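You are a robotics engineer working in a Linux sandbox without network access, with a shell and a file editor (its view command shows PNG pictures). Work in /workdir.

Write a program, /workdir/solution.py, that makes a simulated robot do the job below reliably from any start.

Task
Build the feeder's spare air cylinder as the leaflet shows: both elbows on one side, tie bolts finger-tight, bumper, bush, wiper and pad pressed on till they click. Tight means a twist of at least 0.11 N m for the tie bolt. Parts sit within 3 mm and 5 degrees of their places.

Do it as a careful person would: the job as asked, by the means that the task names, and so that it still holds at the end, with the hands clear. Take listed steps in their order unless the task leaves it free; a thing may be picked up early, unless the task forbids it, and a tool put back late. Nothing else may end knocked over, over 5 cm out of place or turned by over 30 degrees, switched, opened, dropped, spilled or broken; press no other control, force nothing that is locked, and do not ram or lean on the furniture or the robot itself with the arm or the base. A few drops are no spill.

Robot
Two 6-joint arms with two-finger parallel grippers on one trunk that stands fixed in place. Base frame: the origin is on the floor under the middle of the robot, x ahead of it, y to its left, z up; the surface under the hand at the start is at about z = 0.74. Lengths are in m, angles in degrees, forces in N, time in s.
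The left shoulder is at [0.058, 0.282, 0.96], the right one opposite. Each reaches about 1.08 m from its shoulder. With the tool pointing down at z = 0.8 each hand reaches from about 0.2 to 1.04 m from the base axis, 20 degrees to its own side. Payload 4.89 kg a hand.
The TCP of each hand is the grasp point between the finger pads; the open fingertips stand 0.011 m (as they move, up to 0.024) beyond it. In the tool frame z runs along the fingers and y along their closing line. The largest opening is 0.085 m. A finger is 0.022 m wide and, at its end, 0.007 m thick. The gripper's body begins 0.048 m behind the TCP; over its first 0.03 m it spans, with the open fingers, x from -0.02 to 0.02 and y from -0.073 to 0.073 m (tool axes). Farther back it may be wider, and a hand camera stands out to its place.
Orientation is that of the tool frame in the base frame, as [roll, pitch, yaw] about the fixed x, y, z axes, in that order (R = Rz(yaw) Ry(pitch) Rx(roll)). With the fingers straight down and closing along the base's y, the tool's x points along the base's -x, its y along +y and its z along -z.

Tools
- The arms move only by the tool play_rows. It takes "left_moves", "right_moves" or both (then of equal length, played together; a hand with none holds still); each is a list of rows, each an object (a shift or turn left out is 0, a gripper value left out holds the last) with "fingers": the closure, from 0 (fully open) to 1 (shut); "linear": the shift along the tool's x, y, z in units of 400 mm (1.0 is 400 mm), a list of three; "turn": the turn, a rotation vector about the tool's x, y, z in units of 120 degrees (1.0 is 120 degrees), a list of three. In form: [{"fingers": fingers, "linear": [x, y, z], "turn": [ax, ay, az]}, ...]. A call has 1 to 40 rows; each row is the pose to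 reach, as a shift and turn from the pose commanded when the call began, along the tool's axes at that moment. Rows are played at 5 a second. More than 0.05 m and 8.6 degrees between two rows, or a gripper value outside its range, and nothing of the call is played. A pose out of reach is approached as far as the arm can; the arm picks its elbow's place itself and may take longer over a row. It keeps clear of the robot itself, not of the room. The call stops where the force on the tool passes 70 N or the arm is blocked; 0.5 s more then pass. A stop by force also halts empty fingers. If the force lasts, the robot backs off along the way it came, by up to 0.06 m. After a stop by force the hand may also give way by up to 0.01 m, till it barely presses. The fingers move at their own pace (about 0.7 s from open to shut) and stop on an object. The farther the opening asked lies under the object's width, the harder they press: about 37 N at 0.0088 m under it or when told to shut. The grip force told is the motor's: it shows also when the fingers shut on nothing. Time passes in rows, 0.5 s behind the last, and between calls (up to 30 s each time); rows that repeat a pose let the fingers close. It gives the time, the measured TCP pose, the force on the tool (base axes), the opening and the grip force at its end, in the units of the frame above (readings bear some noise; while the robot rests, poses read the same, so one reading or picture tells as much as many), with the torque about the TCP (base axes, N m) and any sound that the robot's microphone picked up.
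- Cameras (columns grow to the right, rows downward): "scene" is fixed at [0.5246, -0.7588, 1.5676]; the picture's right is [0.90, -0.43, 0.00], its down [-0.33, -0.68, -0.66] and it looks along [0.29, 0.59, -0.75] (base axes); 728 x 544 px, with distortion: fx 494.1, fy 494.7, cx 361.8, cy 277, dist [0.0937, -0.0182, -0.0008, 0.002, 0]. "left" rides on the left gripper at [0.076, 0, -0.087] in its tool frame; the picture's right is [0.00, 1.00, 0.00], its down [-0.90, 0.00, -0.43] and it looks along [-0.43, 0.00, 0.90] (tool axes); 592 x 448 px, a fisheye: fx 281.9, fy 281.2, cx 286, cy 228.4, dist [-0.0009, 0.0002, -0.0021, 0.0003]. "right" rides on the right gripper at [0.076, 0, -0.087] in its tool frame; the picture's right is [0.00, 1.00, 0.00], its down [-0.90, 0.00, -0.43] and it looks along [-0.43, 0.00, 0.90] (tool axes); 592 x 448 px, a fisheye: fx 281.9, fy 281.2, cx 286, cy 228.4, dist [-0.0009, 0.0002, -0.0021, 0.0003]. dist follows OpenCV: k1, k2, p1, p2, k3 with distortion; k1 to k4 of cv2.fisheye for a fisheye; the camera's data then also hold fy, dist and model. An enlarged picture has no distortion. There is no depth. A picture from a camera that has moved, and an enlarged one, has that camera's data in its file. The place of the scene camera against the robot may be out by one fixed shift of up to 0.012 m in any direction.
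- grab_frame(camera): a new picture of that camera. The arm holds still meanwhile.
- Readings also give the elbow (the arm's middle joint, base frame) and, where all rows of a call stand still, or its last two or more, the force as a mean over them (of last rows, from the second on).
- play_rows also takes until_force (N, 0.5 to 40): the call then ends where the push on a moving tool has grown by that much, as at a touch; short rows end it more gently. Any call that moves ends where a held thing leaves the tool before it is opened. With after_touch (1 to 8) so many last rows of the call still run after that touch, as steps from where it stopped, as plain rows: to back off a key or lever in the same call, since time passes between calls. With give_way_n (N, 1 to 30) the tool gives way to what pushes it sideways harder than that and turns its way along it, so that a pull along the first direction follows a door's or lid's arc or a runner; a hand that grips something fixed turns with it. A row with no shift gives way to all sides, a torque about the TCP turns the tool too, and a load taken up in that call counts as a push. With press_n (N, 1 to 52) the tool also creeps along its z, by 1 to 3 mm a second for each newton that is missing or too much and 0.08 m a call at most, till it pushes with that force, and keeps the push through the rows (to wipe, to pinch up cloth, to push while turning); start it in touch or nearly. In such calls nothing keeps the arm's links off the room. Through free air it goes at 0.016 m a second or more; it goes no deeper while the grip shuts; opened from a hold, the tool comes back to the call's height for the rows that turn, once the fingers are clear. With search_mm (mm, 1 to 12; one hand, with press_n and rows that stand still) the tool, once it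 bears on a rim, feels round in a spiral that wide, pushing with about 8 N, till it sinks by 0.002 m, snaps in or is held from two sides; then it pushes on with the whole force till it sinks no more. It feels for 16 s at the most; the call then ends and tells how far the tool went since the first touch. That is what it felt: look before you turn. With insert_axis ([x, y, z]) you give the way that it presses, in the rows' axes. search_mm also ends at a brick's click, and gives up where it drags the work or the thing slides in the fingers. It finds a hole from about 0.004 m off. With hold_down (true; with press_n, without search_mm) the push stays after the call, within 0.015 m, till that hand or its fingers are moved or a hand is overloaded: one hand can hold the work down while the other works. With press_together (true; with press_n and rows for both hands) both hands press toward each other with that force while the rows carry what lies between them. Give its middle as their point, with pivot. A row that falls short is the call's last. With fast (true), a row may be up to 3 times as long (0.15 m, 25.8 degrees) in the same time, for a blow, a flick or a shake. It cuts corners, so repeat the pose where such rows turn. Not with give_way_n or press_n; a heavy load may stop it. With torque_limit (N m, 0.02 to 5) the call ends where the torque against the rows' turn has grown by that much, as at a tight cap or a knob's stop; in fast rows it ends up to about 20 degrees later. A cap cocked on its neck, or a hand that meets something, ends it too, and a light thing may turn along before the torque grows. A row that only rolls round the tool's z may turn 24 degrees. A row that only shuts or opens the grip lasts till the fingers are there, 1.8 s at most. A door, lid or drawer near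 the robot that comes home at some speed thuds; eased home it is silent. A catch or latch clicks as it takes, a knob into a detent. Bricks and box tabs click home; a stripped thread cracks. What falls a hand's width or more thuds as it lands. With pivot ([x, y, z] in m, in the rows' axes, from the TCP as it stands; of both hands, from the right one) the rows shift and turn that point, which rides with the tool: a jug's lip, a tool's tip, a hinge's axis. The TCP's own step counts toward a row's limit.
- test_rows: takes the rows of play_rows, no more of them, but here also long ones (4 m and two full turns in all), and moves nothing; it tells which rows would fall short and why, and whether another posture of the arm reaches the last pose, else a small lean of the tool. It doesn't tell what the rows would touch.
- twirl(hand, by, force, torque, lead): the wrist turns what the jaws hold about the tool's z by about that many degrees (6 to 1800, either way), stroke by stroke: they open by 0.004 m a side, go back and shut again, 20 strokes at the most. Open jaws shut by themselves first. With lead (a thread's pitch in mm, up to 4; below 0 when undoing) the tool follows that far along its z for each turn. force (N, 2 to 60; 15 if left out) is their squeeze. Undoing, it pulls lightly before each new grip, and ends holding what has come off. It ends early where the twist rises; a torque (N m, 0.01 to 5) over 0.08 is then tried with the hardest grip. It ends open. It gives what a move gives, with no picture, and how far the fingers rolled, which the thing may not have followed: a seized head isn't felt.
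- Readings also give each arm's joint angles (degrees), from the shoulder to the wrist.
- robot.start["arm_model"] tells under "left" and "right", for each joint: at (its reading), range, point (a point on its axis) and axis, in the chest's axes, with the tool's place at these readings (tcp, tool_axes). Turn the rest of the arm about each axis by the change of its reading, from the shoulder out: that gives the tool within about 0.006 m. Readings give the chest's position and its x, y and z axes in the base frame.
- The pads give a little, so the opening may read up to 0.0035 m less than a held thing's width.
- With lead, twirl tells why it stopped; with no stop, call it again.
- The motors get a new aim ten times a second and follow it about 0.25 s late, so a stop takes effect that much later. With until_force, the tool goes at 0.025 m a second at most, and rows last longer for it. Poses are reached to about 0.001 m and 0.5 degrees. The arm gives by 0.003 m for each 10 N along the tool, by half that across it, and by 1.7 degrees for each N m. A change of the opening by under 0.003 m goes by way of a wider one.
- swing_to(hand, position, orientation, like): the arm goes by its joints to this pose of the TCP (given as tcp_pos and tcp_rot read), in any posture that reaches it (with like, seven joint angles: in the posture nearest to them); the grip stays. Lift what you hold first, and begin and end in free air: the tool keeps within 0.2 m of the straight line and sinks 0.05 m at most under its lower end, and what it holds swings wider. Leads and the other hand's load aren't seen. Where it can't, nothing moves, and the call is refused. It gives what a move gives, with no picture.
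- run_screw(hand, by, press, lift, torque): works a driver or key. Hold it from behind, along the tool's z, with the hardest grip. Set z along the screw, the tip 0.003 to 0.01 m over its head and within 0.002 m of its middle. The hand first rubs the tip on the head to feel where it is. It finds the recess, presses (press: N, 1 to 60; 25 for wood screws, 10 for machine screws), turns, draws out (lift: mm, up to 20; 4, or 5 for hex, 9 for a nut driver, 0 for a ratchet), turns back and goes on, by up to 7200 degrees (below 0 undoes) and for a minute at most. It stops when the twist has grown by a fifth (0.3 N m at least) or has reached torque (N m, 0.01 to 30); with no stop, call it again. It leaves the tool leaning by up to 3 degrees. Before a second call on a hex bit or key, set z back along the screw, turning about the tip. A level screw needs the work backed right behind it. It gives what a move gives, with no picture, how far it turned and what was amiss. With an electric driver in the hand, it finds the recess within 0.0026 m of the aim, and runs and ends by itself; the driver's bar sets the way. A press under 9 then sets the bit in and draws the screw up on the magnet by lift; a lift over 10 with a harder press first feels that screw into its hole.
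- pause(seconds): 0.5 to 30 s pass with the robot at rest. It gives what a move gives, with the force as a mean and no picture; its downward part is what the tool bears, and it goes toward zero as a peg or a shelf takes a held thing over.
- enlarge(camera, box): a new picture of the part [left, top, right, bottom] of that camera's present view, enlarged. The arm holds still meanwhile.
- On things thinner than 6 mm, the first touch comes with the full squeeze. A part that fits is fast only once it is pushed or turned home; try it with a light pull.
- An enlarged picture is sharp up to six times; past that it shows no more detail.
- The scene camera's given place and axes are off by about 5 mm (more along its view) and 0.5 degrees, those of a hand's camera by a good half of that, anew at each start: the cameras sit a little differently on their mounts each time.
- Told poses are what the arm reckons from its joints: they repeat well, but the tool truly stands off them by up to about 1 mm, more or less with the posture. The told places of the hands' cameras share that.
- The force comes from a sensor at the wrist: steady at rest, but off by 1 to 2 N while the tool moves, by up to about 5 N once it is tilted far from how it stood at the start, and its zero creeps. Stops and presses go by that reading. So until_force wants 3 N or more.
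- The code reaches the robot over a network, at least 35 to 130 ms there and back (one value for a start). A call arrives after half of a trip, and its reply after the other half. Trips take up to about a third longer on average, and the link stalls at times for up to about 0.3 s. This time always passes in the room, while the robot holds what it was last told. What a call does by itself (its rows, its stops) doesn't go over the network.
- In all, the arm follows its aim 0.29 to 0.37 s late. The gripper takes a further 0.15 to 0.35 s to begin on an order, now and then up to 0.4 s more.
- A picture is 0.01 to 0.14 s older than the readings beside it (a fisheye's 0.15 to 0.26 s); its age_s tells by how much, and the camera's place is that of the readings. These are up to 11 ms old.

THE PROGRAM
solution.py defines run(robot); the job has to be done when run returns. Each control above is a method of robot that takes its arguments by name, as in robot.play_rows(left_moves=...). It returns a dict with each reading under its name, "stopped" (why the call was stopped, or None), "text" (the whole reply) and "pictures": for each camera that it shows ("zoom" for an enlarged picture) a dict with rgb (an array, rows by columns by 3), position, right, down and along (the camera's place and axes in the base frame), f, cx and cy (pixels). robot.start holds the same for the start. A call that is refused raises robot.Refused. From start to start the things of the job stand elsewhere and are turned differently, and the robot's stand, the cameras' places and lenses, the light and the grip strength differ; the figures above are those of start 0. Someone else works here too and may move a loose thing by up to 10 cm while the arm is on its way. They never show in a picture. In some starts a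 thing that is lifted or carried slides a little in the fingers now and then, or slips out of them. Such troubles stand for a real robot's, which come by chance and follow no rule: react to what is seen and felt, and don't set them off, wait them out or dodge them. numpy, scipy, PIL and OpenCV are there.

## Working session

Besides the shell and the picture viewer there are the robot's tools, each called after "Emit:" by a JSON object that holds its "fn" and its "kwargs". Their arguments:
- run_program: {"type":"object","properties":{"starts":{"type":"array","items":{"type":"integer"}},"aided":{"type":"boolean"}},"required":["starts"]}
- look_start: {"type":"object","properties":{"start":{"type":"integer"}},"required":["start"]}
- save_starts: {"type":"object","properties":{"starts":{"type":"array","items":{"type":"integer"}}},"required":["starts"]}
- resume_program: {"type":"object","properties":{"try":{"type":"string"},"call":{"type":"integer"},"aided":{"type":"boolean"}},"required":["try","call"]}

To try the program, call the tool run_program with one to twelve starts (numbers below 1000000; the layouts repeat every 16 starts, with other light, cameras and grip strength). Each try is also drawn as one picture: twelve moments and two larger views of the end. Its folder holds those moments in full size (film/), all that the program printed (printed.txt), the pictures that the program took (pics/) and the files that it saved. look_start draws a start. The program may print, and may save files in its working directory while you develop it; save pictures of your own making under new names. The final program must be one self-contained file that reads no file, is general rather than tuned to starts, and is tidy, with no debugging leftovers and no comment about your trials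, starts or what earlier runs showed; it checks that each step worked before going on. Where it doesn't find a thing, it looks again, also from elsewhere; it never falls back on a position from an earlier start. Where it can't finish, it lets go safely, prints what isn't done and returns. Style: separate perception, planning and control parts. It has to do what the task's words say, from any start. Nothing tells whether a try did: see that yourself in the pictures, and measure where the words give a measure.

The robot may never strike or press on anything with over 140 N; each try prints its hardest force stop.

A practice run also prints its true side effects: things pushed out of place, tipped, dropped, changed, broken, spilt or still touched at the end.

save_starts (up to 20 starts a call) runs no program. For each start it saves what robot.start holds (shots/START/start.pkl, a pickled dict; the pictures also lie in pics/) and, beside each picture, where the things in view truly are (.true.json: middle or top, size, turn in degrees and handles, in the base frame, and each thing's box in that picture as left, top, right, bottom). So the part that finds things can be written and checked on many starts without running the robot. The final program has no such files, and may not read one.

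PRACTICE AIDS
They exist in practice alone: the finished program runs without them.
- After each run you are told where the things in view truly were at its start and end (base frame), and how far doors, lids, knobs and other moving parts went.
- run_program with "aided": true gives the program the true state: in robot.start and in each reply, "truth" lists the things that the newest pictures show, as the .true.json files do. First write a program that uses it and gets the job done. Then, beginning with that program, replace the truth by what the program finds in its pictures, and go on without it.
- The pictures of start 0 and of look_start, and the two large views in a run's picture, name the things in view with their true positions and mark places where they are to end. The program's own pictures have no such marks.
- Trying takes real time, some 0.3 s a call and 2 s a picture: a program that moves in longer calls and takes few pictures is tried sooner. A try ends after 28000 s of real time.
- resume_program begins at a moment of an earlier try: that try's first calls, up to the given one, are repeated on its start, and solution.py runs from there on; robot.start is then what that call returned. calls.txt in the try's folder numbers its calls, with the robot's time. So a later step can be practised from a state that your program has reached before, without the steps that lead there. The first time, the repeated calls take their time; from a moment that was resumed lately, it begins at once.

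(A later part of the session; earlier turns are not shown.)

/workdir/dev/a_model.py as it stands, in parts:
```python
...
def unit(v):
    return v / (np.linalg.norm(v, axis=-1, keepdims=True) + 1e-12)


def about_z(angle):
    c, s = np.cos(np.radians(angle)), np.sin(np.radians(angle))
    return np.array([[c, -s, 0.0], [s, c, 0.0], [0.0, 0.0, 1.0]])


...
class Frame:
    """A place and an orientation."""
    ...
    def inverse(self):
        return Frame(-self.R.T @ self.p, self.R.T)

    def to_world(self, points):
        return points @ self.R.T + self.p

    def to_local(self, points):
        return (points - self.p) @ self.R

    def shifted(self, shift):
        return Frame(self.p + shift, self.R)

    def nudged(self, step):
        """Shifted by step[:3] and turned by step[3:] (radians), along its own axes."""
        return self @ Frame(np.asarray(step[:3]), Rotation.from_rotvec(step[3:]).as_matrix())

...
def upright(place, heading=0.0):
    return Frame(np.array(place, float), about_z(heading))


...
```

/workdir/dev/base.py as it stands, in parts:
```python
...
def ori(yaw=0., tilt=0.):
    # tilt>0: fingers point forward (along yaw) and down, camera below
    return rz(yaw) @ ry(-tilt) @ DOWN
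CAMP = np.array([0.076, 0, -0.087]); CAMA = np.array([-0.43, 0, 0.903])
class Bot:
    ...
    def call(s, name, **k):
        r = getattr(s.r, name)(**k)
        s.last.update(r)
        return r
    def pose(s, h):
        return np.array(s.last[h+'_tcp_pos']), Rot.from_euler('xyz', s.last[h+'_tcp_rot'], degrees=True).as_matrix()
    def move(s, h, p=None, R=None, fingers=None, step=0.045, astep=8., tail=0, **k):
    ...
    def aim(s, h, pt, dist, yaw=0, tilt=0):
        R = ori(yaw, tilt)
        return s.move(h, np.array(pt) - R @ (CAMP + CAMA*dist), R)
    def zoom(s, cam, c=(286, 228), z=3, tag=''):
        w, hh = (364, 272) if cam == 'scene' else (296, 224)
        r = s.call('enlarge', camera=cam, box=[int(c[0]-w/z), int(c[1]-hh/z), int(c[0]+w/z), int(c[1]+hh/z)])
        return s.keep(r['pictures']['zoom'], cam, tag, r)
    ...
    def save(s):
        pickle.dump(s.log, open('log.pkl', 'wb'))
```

View /workdir/pics/m.png

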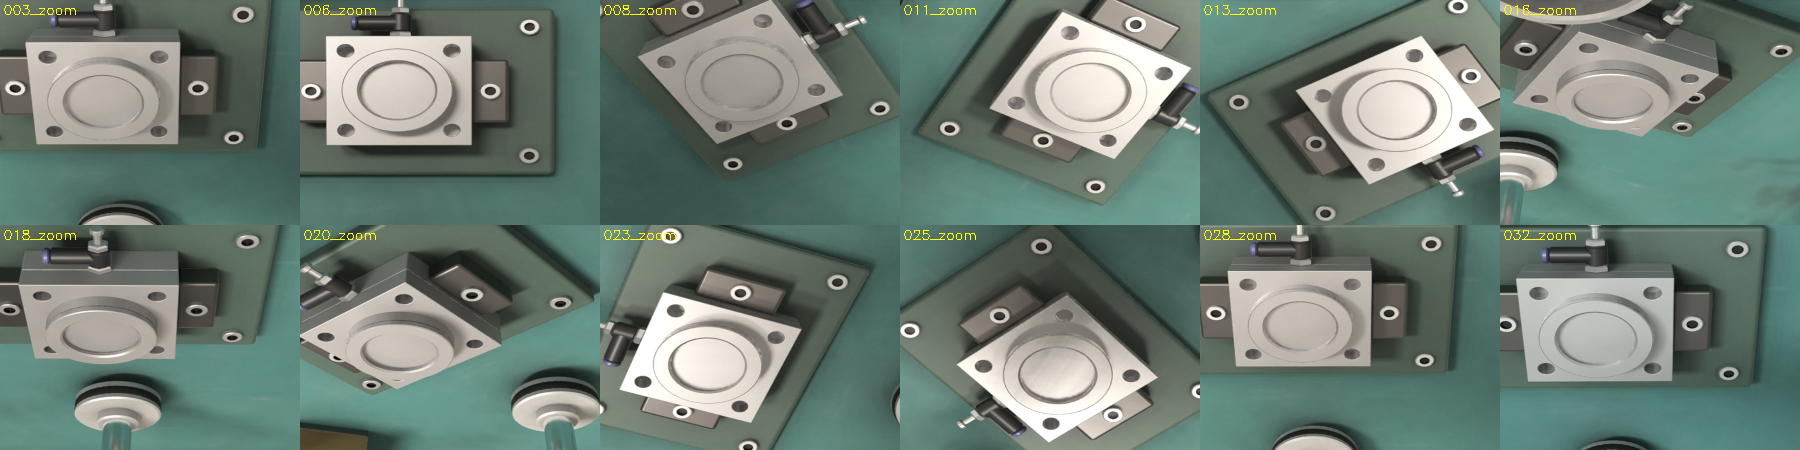

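```bash
cd /workdir/dev && cat > b_shape.py <<'EOF'


class Shape:
    """A thing as a turned profile (r, z) and boxes, with the edges that show on it; all in mm.

    Its origin is the middle of its foot. rims are circles (r, z) round its axis, holes are
    circles (x, y, z, r), and squares are (half width, z).
    """

    def __init__(self, profile, rims, boxes=(), holes=(), squares=()):
        self.profile = np.array(profile, float) * MM
        self.boxes = np.array(boxes, float).reshape(-1, 3, 2) * MM
        self.radius = self.profile[:, 0].max()
        self.height = self.profile[:, 1].max()
        self.span = max([self.radius] + [np.hypot(*np.abs(b[:2]).max(1)) for b in self.boxes])
        self.section = np.zeros((int(self.height / 1e-4) + 3, int(self.radius / 1e-4) + 3), np.uint8)
        cv2.fillPoly(self.section, [np.round(self.profile / 1e-4).astype(np.int32)], 1)
        self.walls = [(a[0], a[1], b[1]) for a, b in zip(self.profile, self.profile[1:])
                      if a[0] == b[0] and b[1] - a[1] > 2 * MM]
        points, tangents = [], []
        for x, y, z, r in [(0, 0, z, r) for r, z in rims] + list(holes):
            a = np.linspace(0, 2 * np.pi, int(16 + 2.5 * r), endpoint=False)
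            points.append(np.c_[x + r * np.cos(a), y + r * np.sin(a), z + 0 * a])
            tangents.append(np.c_[-np.sin(a), np.cos(a), 0 * a])
        for half, z in squares:
            s = np.linspace(-half + 2, half - 2, 20)
            for side in range(4):
                points.append(np.c_[half + 0 * s, s, z + 0 * s] @ about_z(90 * side).T)
                tangents.append(np.tile(about_z(90 * side)[:, 1], (len(s), 1)))
        self.edge_points, self.edge_tangents = np.vstack(points) * MM, np.vstack(tangents)

    def contains(self, points):
        r = np.round(np.hypot(points[..., 0], points[..., 1]) / 1e-4).astype(int)
        z = np.round(points[..., 2] / 1e-4).astype(int)
        rows, columns = self.section.shape
        inside = (z >= 0) & (self.section[np.clip(z, 0, rows - 1), np.minimum(r, columns - 1)] > 0)
        return inside | in_boxes(points, self.boxes)

    def outline(self, eye):
        """Points and tangents of the edges, with the walls' silhouettes as seen from eye."""
        points, tangents = [self.edge_points], [self.edge_tangents]
        away, bearing = np.hypot(eye[0], eye[1]), np.arctan2(eye[1], eye[0])
        for r, low, high in self.walls:
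            if away > 1.5 * r:
                z = np.linspace(low + MM, high - MM, int(np.clip((high - low) / (1.2 * MM), 3, 60)))
                for a in (bearing - np.arccos(r / away), bearing + np.arccos(r / away)):
                    points.append(np.c_[r * np.cos(a) + 0 * z, r * np.sin(a) + 0 * z, z])
                    tangents.append(np.tile(UP, (len(z), 1)))
        return np.vstack(points), np.vstack(tangents)


def in_boxes(points, boxes):
    inside = np.zeros(points.shape[:-1], bool)
    for box in boxes:
        inside |= ((points > box[:, 0]) & (points < box[:, 1])).all(-1)
    return inside


def fingertip(opening):
    """How far the fingertips stand beyond the TCP."""
    return np.sqrt(0.0572 ** 2 - (opening / 2 - 0.0055) ** 2) - 0.0329


class Gripper:
    """The hand at one opening, as boxes in the tool frame."""

    def __init__(self, opening, margin=0.0):
        w, tip = opening / 2, fingertip(opening)
        finger = np.array([[(-0.011, 0.011), (w, w + 0.0075), (tip - 0.038, tip)],
                           [(-0.011, 0.011), (w + 0.007, w + 0.014), (tip - 0.042, tip - 0.006)],
                           [(-0.0195, 0.0195), (w, w + 0.032), (tip - 0.058, tip - 0.039)],
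                           [(-0.0195, 0.0195), (0.6 * w, 0.061 + 0.3 * w), (-0.055, tip - 0.058)],
                           [(-0.0195, 0.0195), (-0.001, 0.065 + 0.2 * w), (-0.1, -0.048)]])
        other = finger.copy()
        other[:, 1] = -finger[:, 1, ::-1]
        self.boxes = np.vstack([finger, other]) + np.array([-margin, margin])

    def contains(self, points):
        return in_boxes(points, self.boxes)
EOF
cat > d_fit.py <<'EOF'


# ======================================================================================
# Perception
# ======================================================================================

class View:
    """A picture with its camera. mount corrects the camera's told place."""

    def __init__(self, picture, mount=np.zeros(6), blockers=()):
        self.rgb = np.asarray(picture["rgb"], np.float32)
        axes = np.array([picture["right"], picture["down"], picture["along"]], float).T
        told = Frame(np.array(picture["position"], float), Rotation.from_matrix(axes).as_matrix())
        self.camera = told.nudged(mount)
        self.focal = np.array([picture["f"], picture.get("fy", picture["f"])], float)
        self.centre = np.array([picture["cx"], picture["cy"]], float)
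        self.model, self.dist = picture.get("model"), picture.get("dist")
        self.size = np.array(self.rgb.shape[1::-1])
        self.blockers = list(blockers)
        self.tones = cv2.GaussianBlur(np.sqrt(self.rgb + 12) * 22, (0, 0), 0.9)

    def project(self, points):
        return self.lens(self.camera.to_local(points))

    def lens(self, local):
        if self.model == "fisheye":
            r = np.linalg.norm(local[..., :2], axis=-1, keepdims=True) + 1e-12
            t = np.arctan2(r, local[..., 2:])
            flat = local[..., :2] / r * t * np.polyval(np.r_[self.dist[::-1], 1], t * t)
        else:
            flat = local[..., :2] / np.maximum(local[..., 2:], 1e-4)
            if self.dist is not None:
                k1, k2, p1, p2, k3 = self.dist
                r2 = np.minimum((flat ** 2).sum(-1, keepdims=True), 2.0)
                skew = np.array([p2, p1])
                flat = flat * (1 + r2 * (k1 + r2 * (k2 + r2 * k3)) + 2 * (flat @ skew)[..., None]) + r2 * skew
        return self.centre + self.focal * flat

    def within(self, pixels, border=4):
        return ((pixels > border) & (pixels < self.size - 1 - border)).all(-1)

    def sample(self, image, pixels):
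        flat = np.clip(pixels, -10, 5000).reshape(len(pixels), -1, 2).astype(np.float32)
        values = cv2.remap(image, flat, None, cv2.INTER_LINEAR, borderMode=cv2.BORDER_REPLICATE)
        return values.reshape(pixels.shape[:-1] + image.shape[2:])

    def pixels_per_metre(self, point):
        return self.focal[0] / np.linalg.norm(point - self.camera.p)

    def sees(self, points, bodies=()):
        """Which points lie in the picture with none of the bodies (shape, frame) in front."""
        seen = self.within(self.project(points))
        steps = np.r_[np.arange(0.5, 4, 0.7), np.arange(4, 30, 1.5), np.arange(30, 260, 3.0)] * MM
        towards = self.camera.p - points[seen]
        far = np.linalg.norm(towards, axis=1, keepdims=True) - 0.02
        rays = points[seen, None] + unit(towards)[:, None] * np.minimum(steps, far)[..., None]
        clear = np.ones(len(rays), bool)
        for shape, frame in list(bodies) + self.blockers:
            clear[clear] = ~shape.contains(frame.to_local(rays[clear])).any(1)
        seen[seen] = clear
        return seen


class Outline:
    """The edges of one thing that one view should show."""

    def __init__(self, view, shape, frame, others=()):
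        self.view = view
        points, tangents = shape.outline(frame.to_local(view.camera.p))
        seen = view.sees(frame.to_world(points), [(shape, frame)] + list(others))
        self.points, self.tangents = points[seen], tangents[seen]
        self.scale = view.pixels_per_metre(frame.to_world((self.points if seen.any() else points).mean(0)))

    def __len__(self):
        return len(self.points)

    def pixels(self, frame):
        return self.view.project(frame.to_world(self.points))

    def drawn(self, frame):
        pixels = self.pixels(frame)
        along = unit(self.view.project(frame.to_world(self.points + 1e-4 * self.tangents)) - pixels)
        return pixels, along[:, ::-1] * [1, -1]

    def crossings(self, pixels, normals, reach):
        """Edges of the picture across each point: offsets along the normal and strengths, 0 to 1."""
        steps = np.arange(-np.ceil(reach) - 2, np.ceil(reach) + 2.1, 0.5)
        across = pixels[:, None] + normals[:, None] * steps[None, :, None]
        along = (normals[:, ::-1] * [-1, 1])[:, None]
        lanes = [self.view.sample(self.view.tones, across + k * along) for k in (-2.5, -1, 1, 2.5)]
        tones = np.mean(lanes, axis=0)
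        slope = np.linalg.norm(tones[:, 2:] - tones[:, :-2], axis=-1)
        askew = np.linalg.norm(lanes[2] - lanes[1], axis=-1)[:, 2:-2] / 2
        before, here, after = slope[:, :-2], slope[:, 1:-1], slope[:, 2:]
        peak = (here >= before) & (here > after) & (here > 1.6 * askew)
        offsets = steps[2:-2] + 0.25 * (after - before) / np.maximum(2 * here - before - after, 1e-6) * peak
        contrast = np.maximum(here - 1.5, 0)
        return offsets, peak * contrast / (contrast + 3.0)

    def best_shift(self, frame, reach):
        """The shift in the picture, of reach metres at most, that lays the outline on edges."""
        pixels, normals = self.drawn(frame)
        reach = reach * self.scale
        cell = max(1.0, reach / 40, 0.25 * MM * self.scale)
        tones = cv2.GaussianBlur(self.view.tones, (0, 0), 0.6 * cell)
        gx, gy = (cv2.Sobel(tones, cv2.CV_32F, *d, scale=cell ** 0.5 / 8) for d in ((1, 0), (0, 1)))
        power = (gx * gx + gy * gy).sum(-1)
        field = np.dstack([(gx * gx - gy * gy).sum(-1), (2 * gx * gy).sum(-1)]) / (np.sqrt(power) + 3)[..., None] ** 2
        doubled = np.c_[normals[:, 0] ** 2 - normals[:, 1] ** 2, 2 * normals[:, 0] * normals[:, 1]]
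        grid = np.arange(-np.ceil(reach / cell), np.ceil(reach / cell) + 1) * cell
        shifts = np.stack(np.meshgrid(grid, grid), -1).reshape(-1, 2)
        shifts = shifts[np.linalg.norm(shifts, axis=1) <= reach + cell]
        score = (self.view.sample(field, shifts[:, None] + pixels) * doubled).sum((1, 2))
        return shifts[np.argmax(score)]

    def matches(self, frame, reach, shift=0.0):
        """For each point: the nearest clear edge within about reach pixels, its normal and strength."""
        pixels, normals = self.drawn(frame)
        offsets, strength = self.crossings(pixels + shift, normals, reach)
        best = np.argmax(strength * np.exp(-(offsets / reach) ** 2 * 2), axis=1)
        rows = np.arange(len(best))
        return pixels + shift + normals * offsets[rows, best, None], normals, strength[rows, best]


@dataclass
class Fit:
    values: np.ndarray
    support: float
    points: int


def fit_edges(views, shape, frames_of, spread, reach, others=(), start=None):
    """Finds the values for which frames_of(values), one frame a view, lays the shape on the edges.

    spread tells how far from 0 each value may lie, and reach how far to search in the pictures.
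    support is the share of the outline that ends on an edge.
    """
    spread = np.array(spread, float)
    values = np.zeros(len(spread)) if start is None else np.array(start, float)
    outlines, hits = [], []
    for turn, window in enumerate(np.array([1.0, 1.0, 0.8, 0.6, 0.5, 0.4, 0.3, 0.3, 0.25]) * MM):
        frames = frames_of(values)
        if turn in (0, 1, 4):
            outlines = [Outline(view, shape, frame, others) for view, frame in zip(views, frames)]
        used = [k for k, outline in enumerate(outlines) if len(outline) >= 12]
        if not used:
            return Fit(values, 0.0, 0)
        found, widths = [], []
        for k in used:
            width = max(2.0, window * outlines[k].scale)
            shift = outlines[k].best_shift(frames[k], reach) if turn == 0 and reach else 0.0
            found.append(outlines[k].matches(frames[k], 1.5 * width, shift))
            widths.append(np.full(len(outlines[k]), width))
        targets, normals, strength = (np.concatenate(part) for part in zip(*found))
        widths = np.concatenate(widths)

        def misfit(trial):
            placed = frames_of(trial)
            return ((np.vstack([outlines[k].pixels(placed[k]) for k in used]) - targets) * normals).sum(1) / widths

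        error = misfit(values)
        slopes = np.array([(misfit(values + 0.01 * step) - error) / 0.01 for step in np.diag(spread)]).T
        change = np.zeros(len(spread))
        for round_ in range(5):
            left = error + slopes @ change
            weight = strength / (1 + (left / 0.4) ** 2) if round_ or turn else strength
            change = np.linalg.solve(slopes.T @ (slopes * weight[:, None]) + np.eye(len(spread)),
                                     -slopes.T @ (weight * error) - values / spread)
        values = values + change * spread
        hits = (np.abs(error + slopes @ change) < 0.6) & (strength > 0.2)
    return Fit(values, float(np.mean(hits)), int(np.sum(hits)))
EOF
cat > dbg.py <<'EOF'
import pickle
np.set_printoptions(precision=3, suppress=True, linewidth=200)
def overlay(view, bodies, others=(), gamma=0.75):
    im=(255*(view.rgb[...,::-1]/255.)**gamma).astype(np.uint8).copy()
    for shape,frame in bodies:
        o=Outline(view,shape,frame,[b for b in list(bodies)+list(others) if b[1] is not frame])
        if len(o):
            for q in o.pixels(frame): cv2.circle(im,tuple(np.round(q*16).astype(int)),12,(255,0,255),-1,cv2.LINE_AA,4)
    return im
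def sheet(ims, name, cols=3, w=None):
    if w: ims=[cv2.resize(i,(w,w),interpolation=cv2.INTER_AREA) for i in ims]
    ims=list(ims)
    while len(ims)%cols: ims.append(ims[0]*0)
    cv2.imwrite(name,np.vstack([np.hstack(ims[i:i+cols]) for i in range(0,len(ims),cols)]))
def hough(views, frames, rmax, z0, z1, shape=None, res=0.1):
    """edge evidence for circles (r,z) about the frame's axis"""
    rs=np.arange(2,rmax,res); zs=np.arange(z0,z1,res); a=np.linspace(0,2*np.pi,48,endpoint=False)
    tot=np.zeros((len(zs),len(rs)))
    for v,f in zip(views,frames):
        gx,gy=(cv2.Sobel(v.tones,cv2.CV_32F,*d,scale=1/8) for d in ((1,0),(0,1)))
        pw=(gx*gx+gy*gy).sum(-1)
        g=np.dstack([(gx*gx-gy*gy).sum(-1),(2*gx*gy).sum(-1),pw])
        for i,z in enumerate(zs):
            P=np.stack([rs[:,None]*np.cos(a),rs[:,None]*np.sin(a),z+0*rs[:,None]*a],-1)*MM
            T=np.c_[-np.sin(a),np.cos(a),0*a]
            q=v.project(f.to_world(P)); t=unit(v.project(f.to_world(P+1e-4*T))-q)
            s=v.sample(g,q)
            c=(s[...,0]*(t[...,1]**2-t[...,0]**2)-s[...,1]*2*t[...,0]*t[...,1])/(s[...,2]+1e-6)
            m=np.sqrt(s[...,2])
            tot[i]+=(np.maximum(c,0)**16*m/(m+8)*v.within(q)).mean(1)
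    tot/=len(views)
    pk=(tot==ndimage.maximum_filter(tot,7))
    out=sorted([(round(float(tot[i,j]),2),round(float(rs[j]),2),round(float(zs[i]),2)) for i,j in zip(*np.nonzero(pk))],reverse=True)
    return out
EOF
cat > t1.py <<'EOF'
for f in ('a_model','b_shape','d_fit','dbg'): exec(open(f+'.py').read())
L=pickle.load(open('../runs/005_start11/log.pkl','rb'))
def mk(h=24.,r=4.,half=33.):
    return Shape([(0,0),(24.5,0),(24.5,44),(0,44)],[],boxes=[(-half,half,-half,half,0,34)],holes=[(sx*h,sy*h,34,r) for sx in(1,-1) for sy in (1,-1)],squares=[(half,34)])
sh=mk()
F0=upright([0.634,-0.033,0.74])
for hand in ('right','left'):
  for mode in ('told','tcp'):
    V=[]
    for l in L:
        if l['cam']!=hand: continue
        v=View(l)
        if mode=='tcp':
            p,R=l['left'] if hand=='left' else l['right_pose']
            v.camera=Frame(p+R@CAMERA_PLACE,v.camera.R)
        V.append(v)
    def fr(x):
        F=F0.nudged([x[0],x[1],x[2],0,0,x[3]])
        return [v.camera@v.camera.nudged(x[4:]).inverse()@F for v in V]
    ft=fit_edges(V,sh,fr,[.02,.02,.02,.05]+[.005]*3+[.01]*3,0.025)
    print(hand,mode,ft.values*1000,ft.support)
    ims=[]
    res=[]
    for v,f in zip(V,fr(ft.values)):
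        g=fit_edges([v],sh,lambda x:[f.shifted(x)],[.003]*3,0.003)
        res.append(np.r_[g.values@v.camera.R*1000,g.support])
        ims.append(overlay(v,[(sh,f.shifted(g.values))]))
    print(np.array(res).T)
sheet(ims[:3],'../pics/m.png')
EOF
time python3 t1.py
```

```text
right told [-8.076 -7.041  5.209  0.169  4.316  1.191 -3.497 -4.981 -4.708  2.131] 0.545594262295082
[[ 2.378 -0.032  0.02   0.836 -0.014 -1.082  0.934  0.554  1.195 -0.159  0.046]
 [ 0.424  0.017 -0.079 -0.048  0.016  0.432  0.516 -0.371  0.866 -0.157  0.014]
 [ 0.469  0.456  0.183  0.265  0.178 -0.191 -0.65  -0.392  0.621 -0.12  -0.77 ]
 [ 0.962  0.995  0.973  0.978  1.     0.738  0.69   0.819  0.978  0.929  0.978]]
right tcp [-8.949 -7.251  7.235 10.669  3.841 -0.09  -4.226 -8.481 -3.726 -8.607] 0.5371223758320532
[[ 1.806  0.059 -0.298  0.68  -0.044 -1.455  0.846  0.478  0.727 -0.143  0.001]
 [ 0.084 -0.032 -0.343 -0.258  0.01  -0.438  0.312 -0.774  0.737  0.027 -0.006]
 [-0.059  0.284 -0.16   0.61   0.532 -0.557 -1.837 -0.829  0.423  0.158 -0.703]
 [ 0.967  0.995  0.929  0.967  0.995  0.669  0.619  0.777  0.989  0.94   0.946]]
left told [-9.105 -7.144  5.103 -2.038  0.262 -2.568  2.591  4.673  2.559  3.917] 0.6836682122617208
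[[-1.644  0.356  0.16  -0.194  0.083 -0.424  0.728  0.185 -0.046 -0.189 -0.037]
 [ 0.562 -0.91  -0.003 -0.079 -0.078 -0.238 -0.173  0.043  0.062  0.141  0.076]
 [ 0.439  1.131  0.391  0.382 -0.085  0.123  0.284  0.771 -0.422  0.514 -0.425]
 [ 1.     1.     0.984  0.989  1.     0.848  0.91   0.86   1.     0.978  0.989]]
left tcp [-8.581 -7.394  5.164  3.279  0.67  -4.859  2.972 -0.756  1.611 -1.319] 0.6841834106130861
[[-1.043  0.081  0.043 -0.086  0.172 -0.219  0.705  0.232  0.059 -0.351 -0.036]
 [ 0.369 -1.345 -0.282 -0.025  0.106  0.214  0.038 -0.048  0.061 -0.22  -0.052]
 [ 0.111  1.081  0.279  0.183  0.139 -0.483 -0.538 -0.547 -0.273  0.295 -0.49 ]
 [ 1.     1.     0.984  0.989  1.     0.861  0.884  0.89   1.     0.983  1.   ]]
real	0m4.829s
user	0m4.679s
sys	0m0.362s
```

View /workdir/pics/m.png

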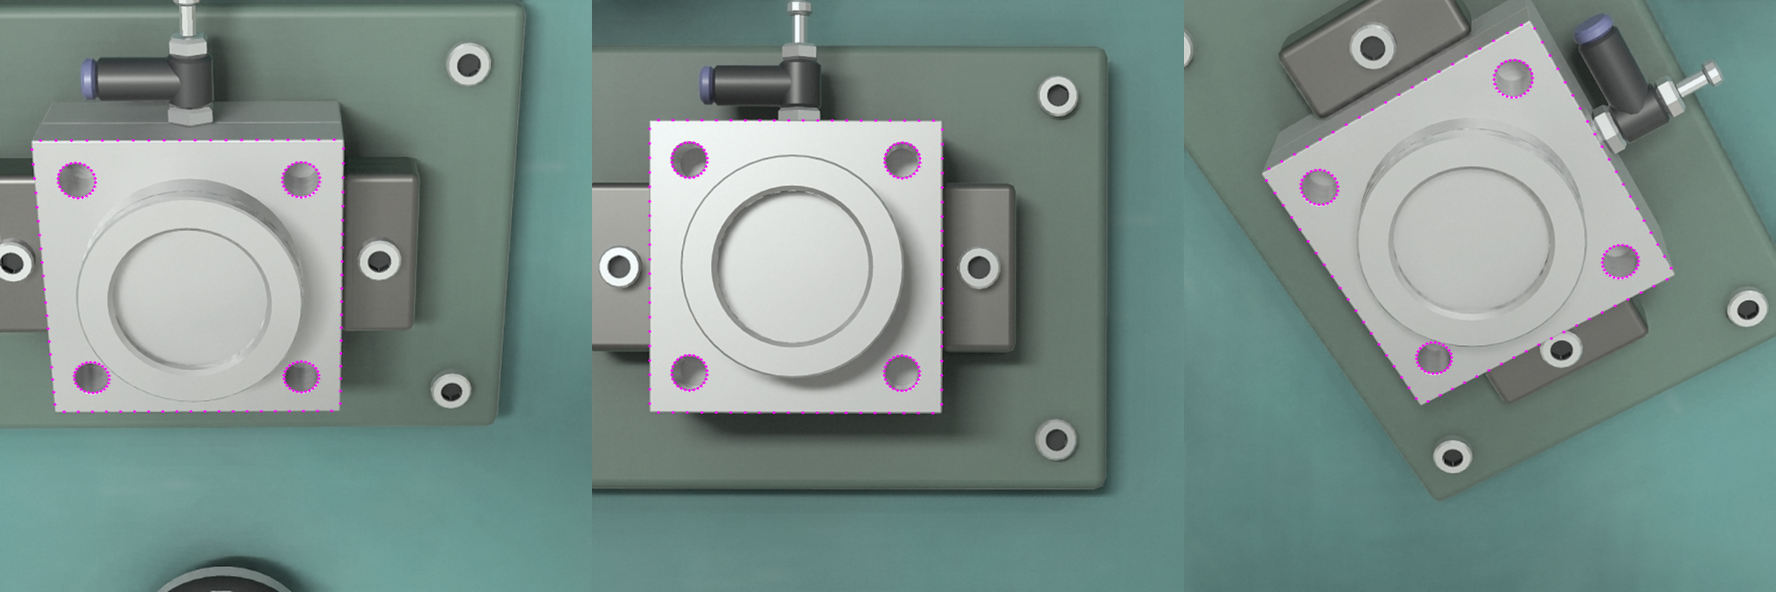

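```bash
cd /workdir && cat > dev/e3.py <<'EOF'
def run(robot):
    b = Bot(robot)
    F = np.array([0.626,-0.04,0.78])
    T = {t['name']:np.array(t['centre']) for t in robot.start['truth']}
    def go(h, pt, d, yaw, tilt, z, tag, zmin=0.97):
        R = ori(yaw, tilt)
        while (np.array(pt) - R @ (CAMP + CAMA*d))[2] < zmin: d += 0.005
        p0,R0 = b.pose(h)
        y0 = np.degrees(np.arctan2(-R0[0,1],R0[1,1]))
        if abs(y0-yaw)>150: b.move(h, None, ori((y0+yaw)/2,0))
        b.aim(h, pt, d, yaw, tilt)
        b.call('pause', seconds=0.6)
        b.zoom(h, z=min(6,z*d/0.25), tag=tag)
    b.move('left', [0.42,0.33,1.1], ori(0))
    for h in ('right','left'):
        for yaw,tilt,d in ((0,0,.25),(0,-25,.25),(60,0,.3),(120,-10,.25),(150,-25,.25),(30,25,.25),(0,25,.25),(-40,20,.25),(-70,-10,.25),(-130,-15,.25),(0,0,.4)):
            go(h, F, d, yaw, tilt, 4, 'fix')
        names = ('black cushion','barrel','front cap','flanged bush','red pusher pad','piston rod','rodtop','tie bolt') if h=='right' else ('white stop tube','green seal','brown sensing ring','orange bumper','blue wiper')
        for n in names:
            pt = T[n].copy() if n!='rodtop' else T['piston rod']+[0,0,0.085]
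            if n=='piston rod': pt[2]=0.765
            if n=='barrel': pt[2]=0.83
            if n=='tie bolt': pt[2]=0.9
            for yaw,tilt in ((0,32),(80,5),(-60,-15)) if h=='right' else ((20,32),(100,5),(-60,-15)):
                go(h, pt, 0.2, yaw, tilt, 6 if n not in('barrel','front cap') else 3.5, n, 0.96)
        b.move(h, [0.42,0.33 if h=='left' else -0.5,1.1], ori(0))
    b.zoom('left', c=(120,120), z=3, tag='off')
    b.zoom('left', c=(286,310), z=3, tag='off')
    b.frame('left')
    for l in b.log[-3:]: print({k:v for k,v in l.items() if k in('along','f','cx','cy','right')}, l['rgb'].shape)
    b.save()
EOF
cat dev/base.py dev/e3.py > solution.py
```

```text
(no output)
```

Emit:
{"fn": "run_program", "kwargs": {"starts": [11], "aided": true}}

```text
start 11: the program ran to its end; ended at 272 s after 194 calls; force stops 0; side effects: none; picture: runs/006_start11/film.png
truly, at the start (base frame, m): green seal middle [0.635, 0.371, 0.76], turned -94.0 degrees; black cushion middle [0.488, -0.026, 0.746], turned -112.0 degrees; piston rod middle [0.748, -0.037, 0.833], turned -94.0 degrees; brown sensing ring middle [0.629, 0.291, 0.762], turned -94.0 degrees; white stop tube middle [0.513, 0.293, 0.751], turned -148.0 degrees; barrel middle [0.505, -0.117, 0.795], turned -73.0 degrees; front cap middle [0.689, -0.415, 0.761], turned 16.0 degrees; orange bumper middle [0.623, 0.221, 0.762], turned -94.0 degrees; flanged bush middle [0.603, -0.228, 0.754], turned 31.0 degrees; blue wiper middle [0.619, 0.161, 0.762], turned -94.0 degrees; red pusher pad middle [0.45, -0.281, 0.751], turned 6.0 degrees; tie bolt middle [0.712, -0.192, 0.831], turned -56.0 degrees; tie bolt middle [0.737, -0.23, 0.831], turned -56.0 degrees; tie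 bolt middle [0.762, -0.267, 0.831], turned -56.0 degrees; tie bolt middle [0.787, -0.304, 0.831], turned -56.0 degrees; peg board middle [0.627, 0.271, 0.751], turned -94.0 degrees
truly, at the end (base frame, m): green seal middle [0.635, 0.371, 0.76], turned -94.0 degrees; black cushion middle [0.488, -0.026, 0.746], turned -112.0 degrees; piston rod middle [0.748, -0.037, 0.833], turned -94.0 degrees; brown sensing ring middle [0.629, 0.291, 0.762], turned -94.0 degrees; white stop tube middle [0.513, 0.293, 0.751], turned -148.0 degrees; barrel middle [0.505, -0.117, 0.795], turned -73.0 degrees; front cap middle [0.689, -0.415, 0.761], turned 16.0 degrees; orange bumper middle [0.623, 0.221, 0.762], turned -94.0 degrees; flanged bush middle [0.603, -0.228, 0.754], turned 31.0 degrees; blue wiper middle [0.619, 0.161, 0.762], turned -94.0 degrees; red pusher pad middle [0.45, -0.281, 0.751], turned 6.0 degrees; tie bolt middle [0.712, -0.192, 0.831], turned -56.0 degrees; tie bolt middle [0.737, -0.23, 0.831], turned -56.0 degrees; tie bolt middle [0.762, -0.267, 0.831], turned -56.0 degrees; tie bolt middle [0.787, -0.304, 0.831], turned -56.0 degrees; peg board middle [0.627, 0.271, 0.751], turned -94.0 degrees
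{'right': array([0.0048, 1.    , 0.0009]), 'along': array([ 0.4344, -0.0013, -0.9007]), 'f': 293.2, 'cx': 628.6, 'cy': 628.6} (592, 592, 3)
{'right': array([0.005 , 1.    , 0.0015]), 'along': array([ 0.4338, -0.0009, -0.901 ]), 'f': 722.0, 'cx': 297.5, 'cy': 52.9} (592, 592, 3)
{'right': array([0.0052, 1.    , 0.0018]), 'along': array([ 0.4332, -0.0007, -0.9013]), 'f': 281.9, 'cx': 286.0, 'cy': 228.4} (448, 592, 3)
```

```bash
cd /workdir/dev && sed -i "s#005_start11#006_start11#; s#if l\['cam'\]!=hand:#if l['cam']!=hand or l['tag']!='fix':#" t1.py && python3 t1.py
```

```text
right told [-7.936 -7.033  4.689  0.272  2.34   2.682 -3.027 -0.252  0.952  1.839] 0.877948717948718
[[ 0.197 -0.104  0.041 -0.041 -0.044  0.395  0.027  0.202 -0.006  0.019 -0.137]
 [-0.094  0.073 -0.046 -0.042 -0.014  0.061 -0.059  0.206 -0.035  0.151 -0.028]
 [ 0.078 -0.074  0.51   0.103 -0.15   0.092 -0.071  0.289  0.092 -0.27  -0.274]
 [ 0.989  1.     0.995  0.984  1.     0.861  0.917  0.898  0.989  0.859  1.   ]]
right tcp [-8.974 -7.317  5.381  1.428  2.107  1.646 -2.703 -1.954  1.641  0.814] 0.8440225756798359
[[ 0.195  0.007 -0.124  0.095 -0.08   0.494  0.135  0.219 -0.083  0.089 -0.247]
 [-0.066  0.005 -0.041 -0.327  0.116  0.242 -0.033  0.145  0.028  0.096 -0.113]
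 [ 0.207  0.033  0.531  0.154 -0.18  -0.049  0.155 -0.056  0.02  -0.185 -0.076]
 [ 0.989  1.     0.989  0.984  1.     0.873  0.917  0.904  0.989  0.853  1.   ]]
left told [-9.116 -7.257  6.042 -1.086  0.737 -3.835  1.788 -0.485  1.38   2.71 ] 0.8546481766820749
[[ 0.071  0.135 -0.075 -0.089 -0.039  0.182 -0.097 -0.014  0.052 -0.079  0.013]
 [-0.225 -0.021 -0.109 -0.01  -0.048  0.434 -0.016 -0.106  0.24   0.195 -0.044]
 [ 0.143  0.109  0.267  0.079 -0.127 -0.922 -0.781 -0.541  0.013  0.597 -0.451]
 [ 0.962  1.     0.994  0.995  1.     0.885  0.877  0.91   1.     1.     1.   ]]
left tcp [-8.75  -7.393  5.713  1.241  0.519 -3.964  2.396  1.024  2.103  0.592] 0.9090909090909091
[[ 0.249 -0.185 -0.088 -0.053 -0.015  0.074  0.217 -0.209  0.099  0.045 -0.059]
 [ 0.058 -0.077 -0.111  0.089 -0.021  0.006  0.012 -0.117 -0.04   0.143 -0.006]
 [-0.211  0.036  0.174  0.208 -0.212 -0.527 -0.409 -0.119 -0.058  0.628 -0.405]
 [ 0.973  1.     1.     0.995  1.     0.848  0.89   0.904  1.     1.     1.   ]]
```

```bash
cd /workdir/dev && cat > t2.py <<'EOF'
for f in ('a_model','b_shape','d_fit','dbg'): exec(open(f+'.py').read())
L=pickle.load(open('../runs/006_start11/log.pkl','rb'))
M={'right':np.array([2.107,1.646,-2.703,-1.954,1.641,0.814])*MM,'left':np.array([0.519,-3.964,2.396,1.024,2.103,0.592])*MM}
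def view(l):
    v=View(l); p,R=l['left'] if l['cam']=='left' else l['right_pose']
    v.camera=Frame(p+R@CAMERA_PLACE,v.camera.R).nudged(M[l['cam']]); return v
def views(n): return [view(l) for l in L if l['tag']==n]
def ring(ri,ro,h,z0=0): return Shape([(ri,z0),(ro,z0),(ro,h),(ri,h)],[(ro,h),(ro,z0)])
T={t['name']:t['centre'] for l in L for t in l['truth']}
if __name__=='__main__':
  S={'black cushion':ring(6,15.5,12),'barrel':ring(25,28,110),'flanged bush':ring(8,14.5,29,22),'red pusher pad':ring(0,20,21,11),'white stop tube':ring(9,13,22),'green seal':ring(25,29,5),'brown sensing ring':ring(12,21,8),'orange bumper':ring(8,19.5,8),'blue wiper':ring(8,14,8)}
  for n,sh in S.items():
    V=views(n); z=0.758 if n.split()[-1] in('seal','ring','bumper','wiper') else 0.74
    F=upright([*T[n][:2],z])
    ft=fit_edges(V,sh,lambda x:[F.shifted(x)]*3,[.003,.003,.003],0.003)
    f=F.shifted(ft.values)
    print(n,ft.values*1000,round(ft.support,2),hough(V,[f]*3,sh.radius*1000+1.5,max(-2,sh.height*1000-32),sh.height*1000+2)[:9])
  V=views('fix')[:22:2]; f=upright([0.634-0.00886,-0.033-0.00735,0.74])
  print('fix',hough(V,[f]*len(V),27,38,56)[:12])
  V=views('piston rod'); f=upright([0.748,-0.037,0.74]); sh=ring(0,24.5,22,14)
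  ft=fit_edges(V,sh,lambda x:[f.shifted(x)]*3,[.003,.003,.003],0.002); print(ft.values); f=f.shifted(ft.values*[1,1,0])
  print('piston',hough(V,[f]*len(V),27,0,40)[:16])
  V=views('rodtop');print('top',hough(V,[f]*len(V),10,180,190)[:5])
  V=views('front cap'); sh=Shape([(0,0),(15,0),(15,42),(0,42)],[],boxes=[(-33,33,-33,33,6,30)],holes=[(sx*24,sy*24,30,3.8) for sx in(1,-1) for sy in (1,-1)],squares=[(33,30)])
  f=upright([0.689-0.0145*np.sin(np.radians(16)),-0.415+0.0145*np.cos(np.radians(16)),0.74],16)
  ft=fit_edges(V,sh,lambda x:[f.nudged([*x[:3],0,0,x[3]])]*3,[.003,.003,.003,.02],0.004); print(ft.values*1000,ft.support); f=f.nudged([*ft.values[:2],0,0,0,ft.values[3]])
  print('cap',hough(V,[f]*len(V),18,20,44)[:8])
  sheet([v.rgb[...,::-1].astype(np.uint8) for n in('tie bolt','rodtop','piston rod','flanged bush') for v in views(n)],'../pics/m.png',6,320)
EOF
time python3 t2.py
```

```text
black cushion [ 0.528  0.285 -0.389] 0.71 [(0.57, 16.0, 11.4), (0.45, 5.9, 11.1), (0.4, 7.0, 12.2), (0.34, 16.1, 0.5), (0.28, 7.0, 10.8), (0.2, 6.6, 9.2), (0.16, 16.4, 4.5), (0.14, 14.2, -0.8), (0.13, 8.1, 6.5)]
barrel [ 0.279 -0.319  0.201] 0.53 [(0.77, 24.9, 108.8), (0.71, 28.4, 109.4), (0.57, 26.1, 110.0), (0.38, 28.6, 106.7), (0.31, 26.1, 104.2), (0.26, 28.2, 103.6), (0.21, 27.8, 98.0), (0.2, 28.0, 96.8), (0.2, 27.7, 99.3)]
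flanged bush [-0.287  0.021 -0.609] 0.53 [(0.68, 14.3, 29.3), (0.67, 14.8, 28.4), (0.58, 8.5, 27.9), (0.56, 9.3, 29.2), (0.39, 8.3, 29.5), (0.33, 8.0, 21.5), (0.24, 8.3, 19.0), (0.24, 8.0, 26.0), (0.24, 8.0, 19.9)]
red pusher pad [-0.255  0.774 -1.273] 0.81 [(0.69, 20.0, 21.0), (0.43, 18.0, 22.9), (0.31, 19.8, 10.9), (0.19, 17.4, 18.5), (0.17, 20.1, 14.8), (0.17, 19.0, 2.1), (0.15, 17.6, 1.1), (0.14, 21.1, 4.0), (0.14, 16.0, 7.3)]
white stop tube [-0.235  0.23   0.482] 0.41 [(0.71, 13.4, 21.4), (0.66, 8.5, 20.9), (0.28, 13.8, 0.8), (0.23, 9.0, 23.9), (0.17, 10.4, 23.2), (0.16, 10.2, -2.0), (0.16, 6.7, 9.1), (0.15, 10.2, 19.7), (0.13, 12.7, 14.4)]
green seal [-0.444 -0.461  0.426] 0.69 [(0.71, 25.1, 4.2), (0.67, 23.3, 3.1), (0.64, 29.4, 4.4), (0.61, 22.5, 4.1), (0.42, 24.4, 2.2), (0.41, 29.7, 1.1), (0.4, 25.2, 1.7), (0.29, 26.4, -2.0), (0.22, 24.8, -2.0)]
brown sensing ring [-0.204 -0.842  0.306] 0.41 [(0.45, 12.6, 7.4), (0.44, 9.5, 4.5), (0.43, 22.0, 7.9), (0.43, 10.1, 3.8), (0.3, 12.9, 1.4), (0.28, 11.1, 7.9), (0.27, 22.2, 2.5), (0.27, 12.3, 2.2), (0.26, 10.2, -0.2)]
orange bumper [ 0.764 -0.001  0.229] 0.64 [(0.66, 8.4, 6.8), (0.61, 5.8, 3.8), (0.6, 20.0, 7.3), (0.48, 9.4, 7.9), (0.36, 6.7, 3.0), (0.31, 20.2, 0.6), (0.27, 8.0, 2.5), (0.24, 8.4, -0.1), (0.24, 6.7, -1.6)]
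blue wiper [ 0.288 -0.179  0.571] 0.51 [(0.66, 14.4, 7.3), (0.59, 8.3, 6.8), (0.56, 5.9, 3.8), (0.4, 9.1, 8.0), (0.34, 15.0, 2.1), (0.31, 8.5, 4.7), (0.29, 8.4, 3.2), (0.2, 6.8, -2.0), (0.18, 6.7, 7.8)]
fix [(0.54, 17.7, 50.7), (0.51, 23.8, 50.2), (0.38, 16.6, 49.7), (0.35, 16.3, 47.1), (0.34, 16.0, 47.9), (0.3, 24.8, 40.3), (0.3, 17.9, 45.9), (0.28, 24.7, 47.0), (0.22, 15.5, 50.7), (0.2, 18.2, 41.2), (0.2, 18.2, 40.6), (0.17, 16.3, 55.6)]
[ 0.    -0.     0.002]
piston [(0.65, 24.4, 23.6), (0.43, 24.4, 20.5), (0.42, 24.9, 21.3), (0.41, 23.3, 25.0), (0.38, 24.6, 14.4), (0.3, 24.5, 10.1), (0.29, 12.0, 31.6), (0.23, 12.0, 24.6), (0.22, 24.8, 17.6), (0.22, 22.7, 19.0), (0.18, 21.6, 7.3), (0.18, 10.8, 32.9), (0.16, 26.0, 11.3), (0.16, 25.4, 26.1), (0.15, 22.7, 16.9), (0.15, 22.6, 16.5)]
top [(0.53, 5.8, 186.8), (0.42, 8.0, 184.9), (0.14, 7.6, 188.0), (0.14, 7.3, 180.4), (0.13, 8.1, 188.2)]
[-0.203  0.147 -0.514 -6.193] 0.7981308411214953
cap [(0.72, 11.3, 40.8), (0.6, 12.4, 41.8), (0.49, 15.9, 41.2), (0.47, 15.9, 42.0), (0.37, 11.3, 42.8), (0.26, 12.1, 35.3), (0.25, 16.5, 37.6), (0.22, 11.7, 30.0)]
real	0m13.106s
user	0m13.096s
sys	0m0.216s
```

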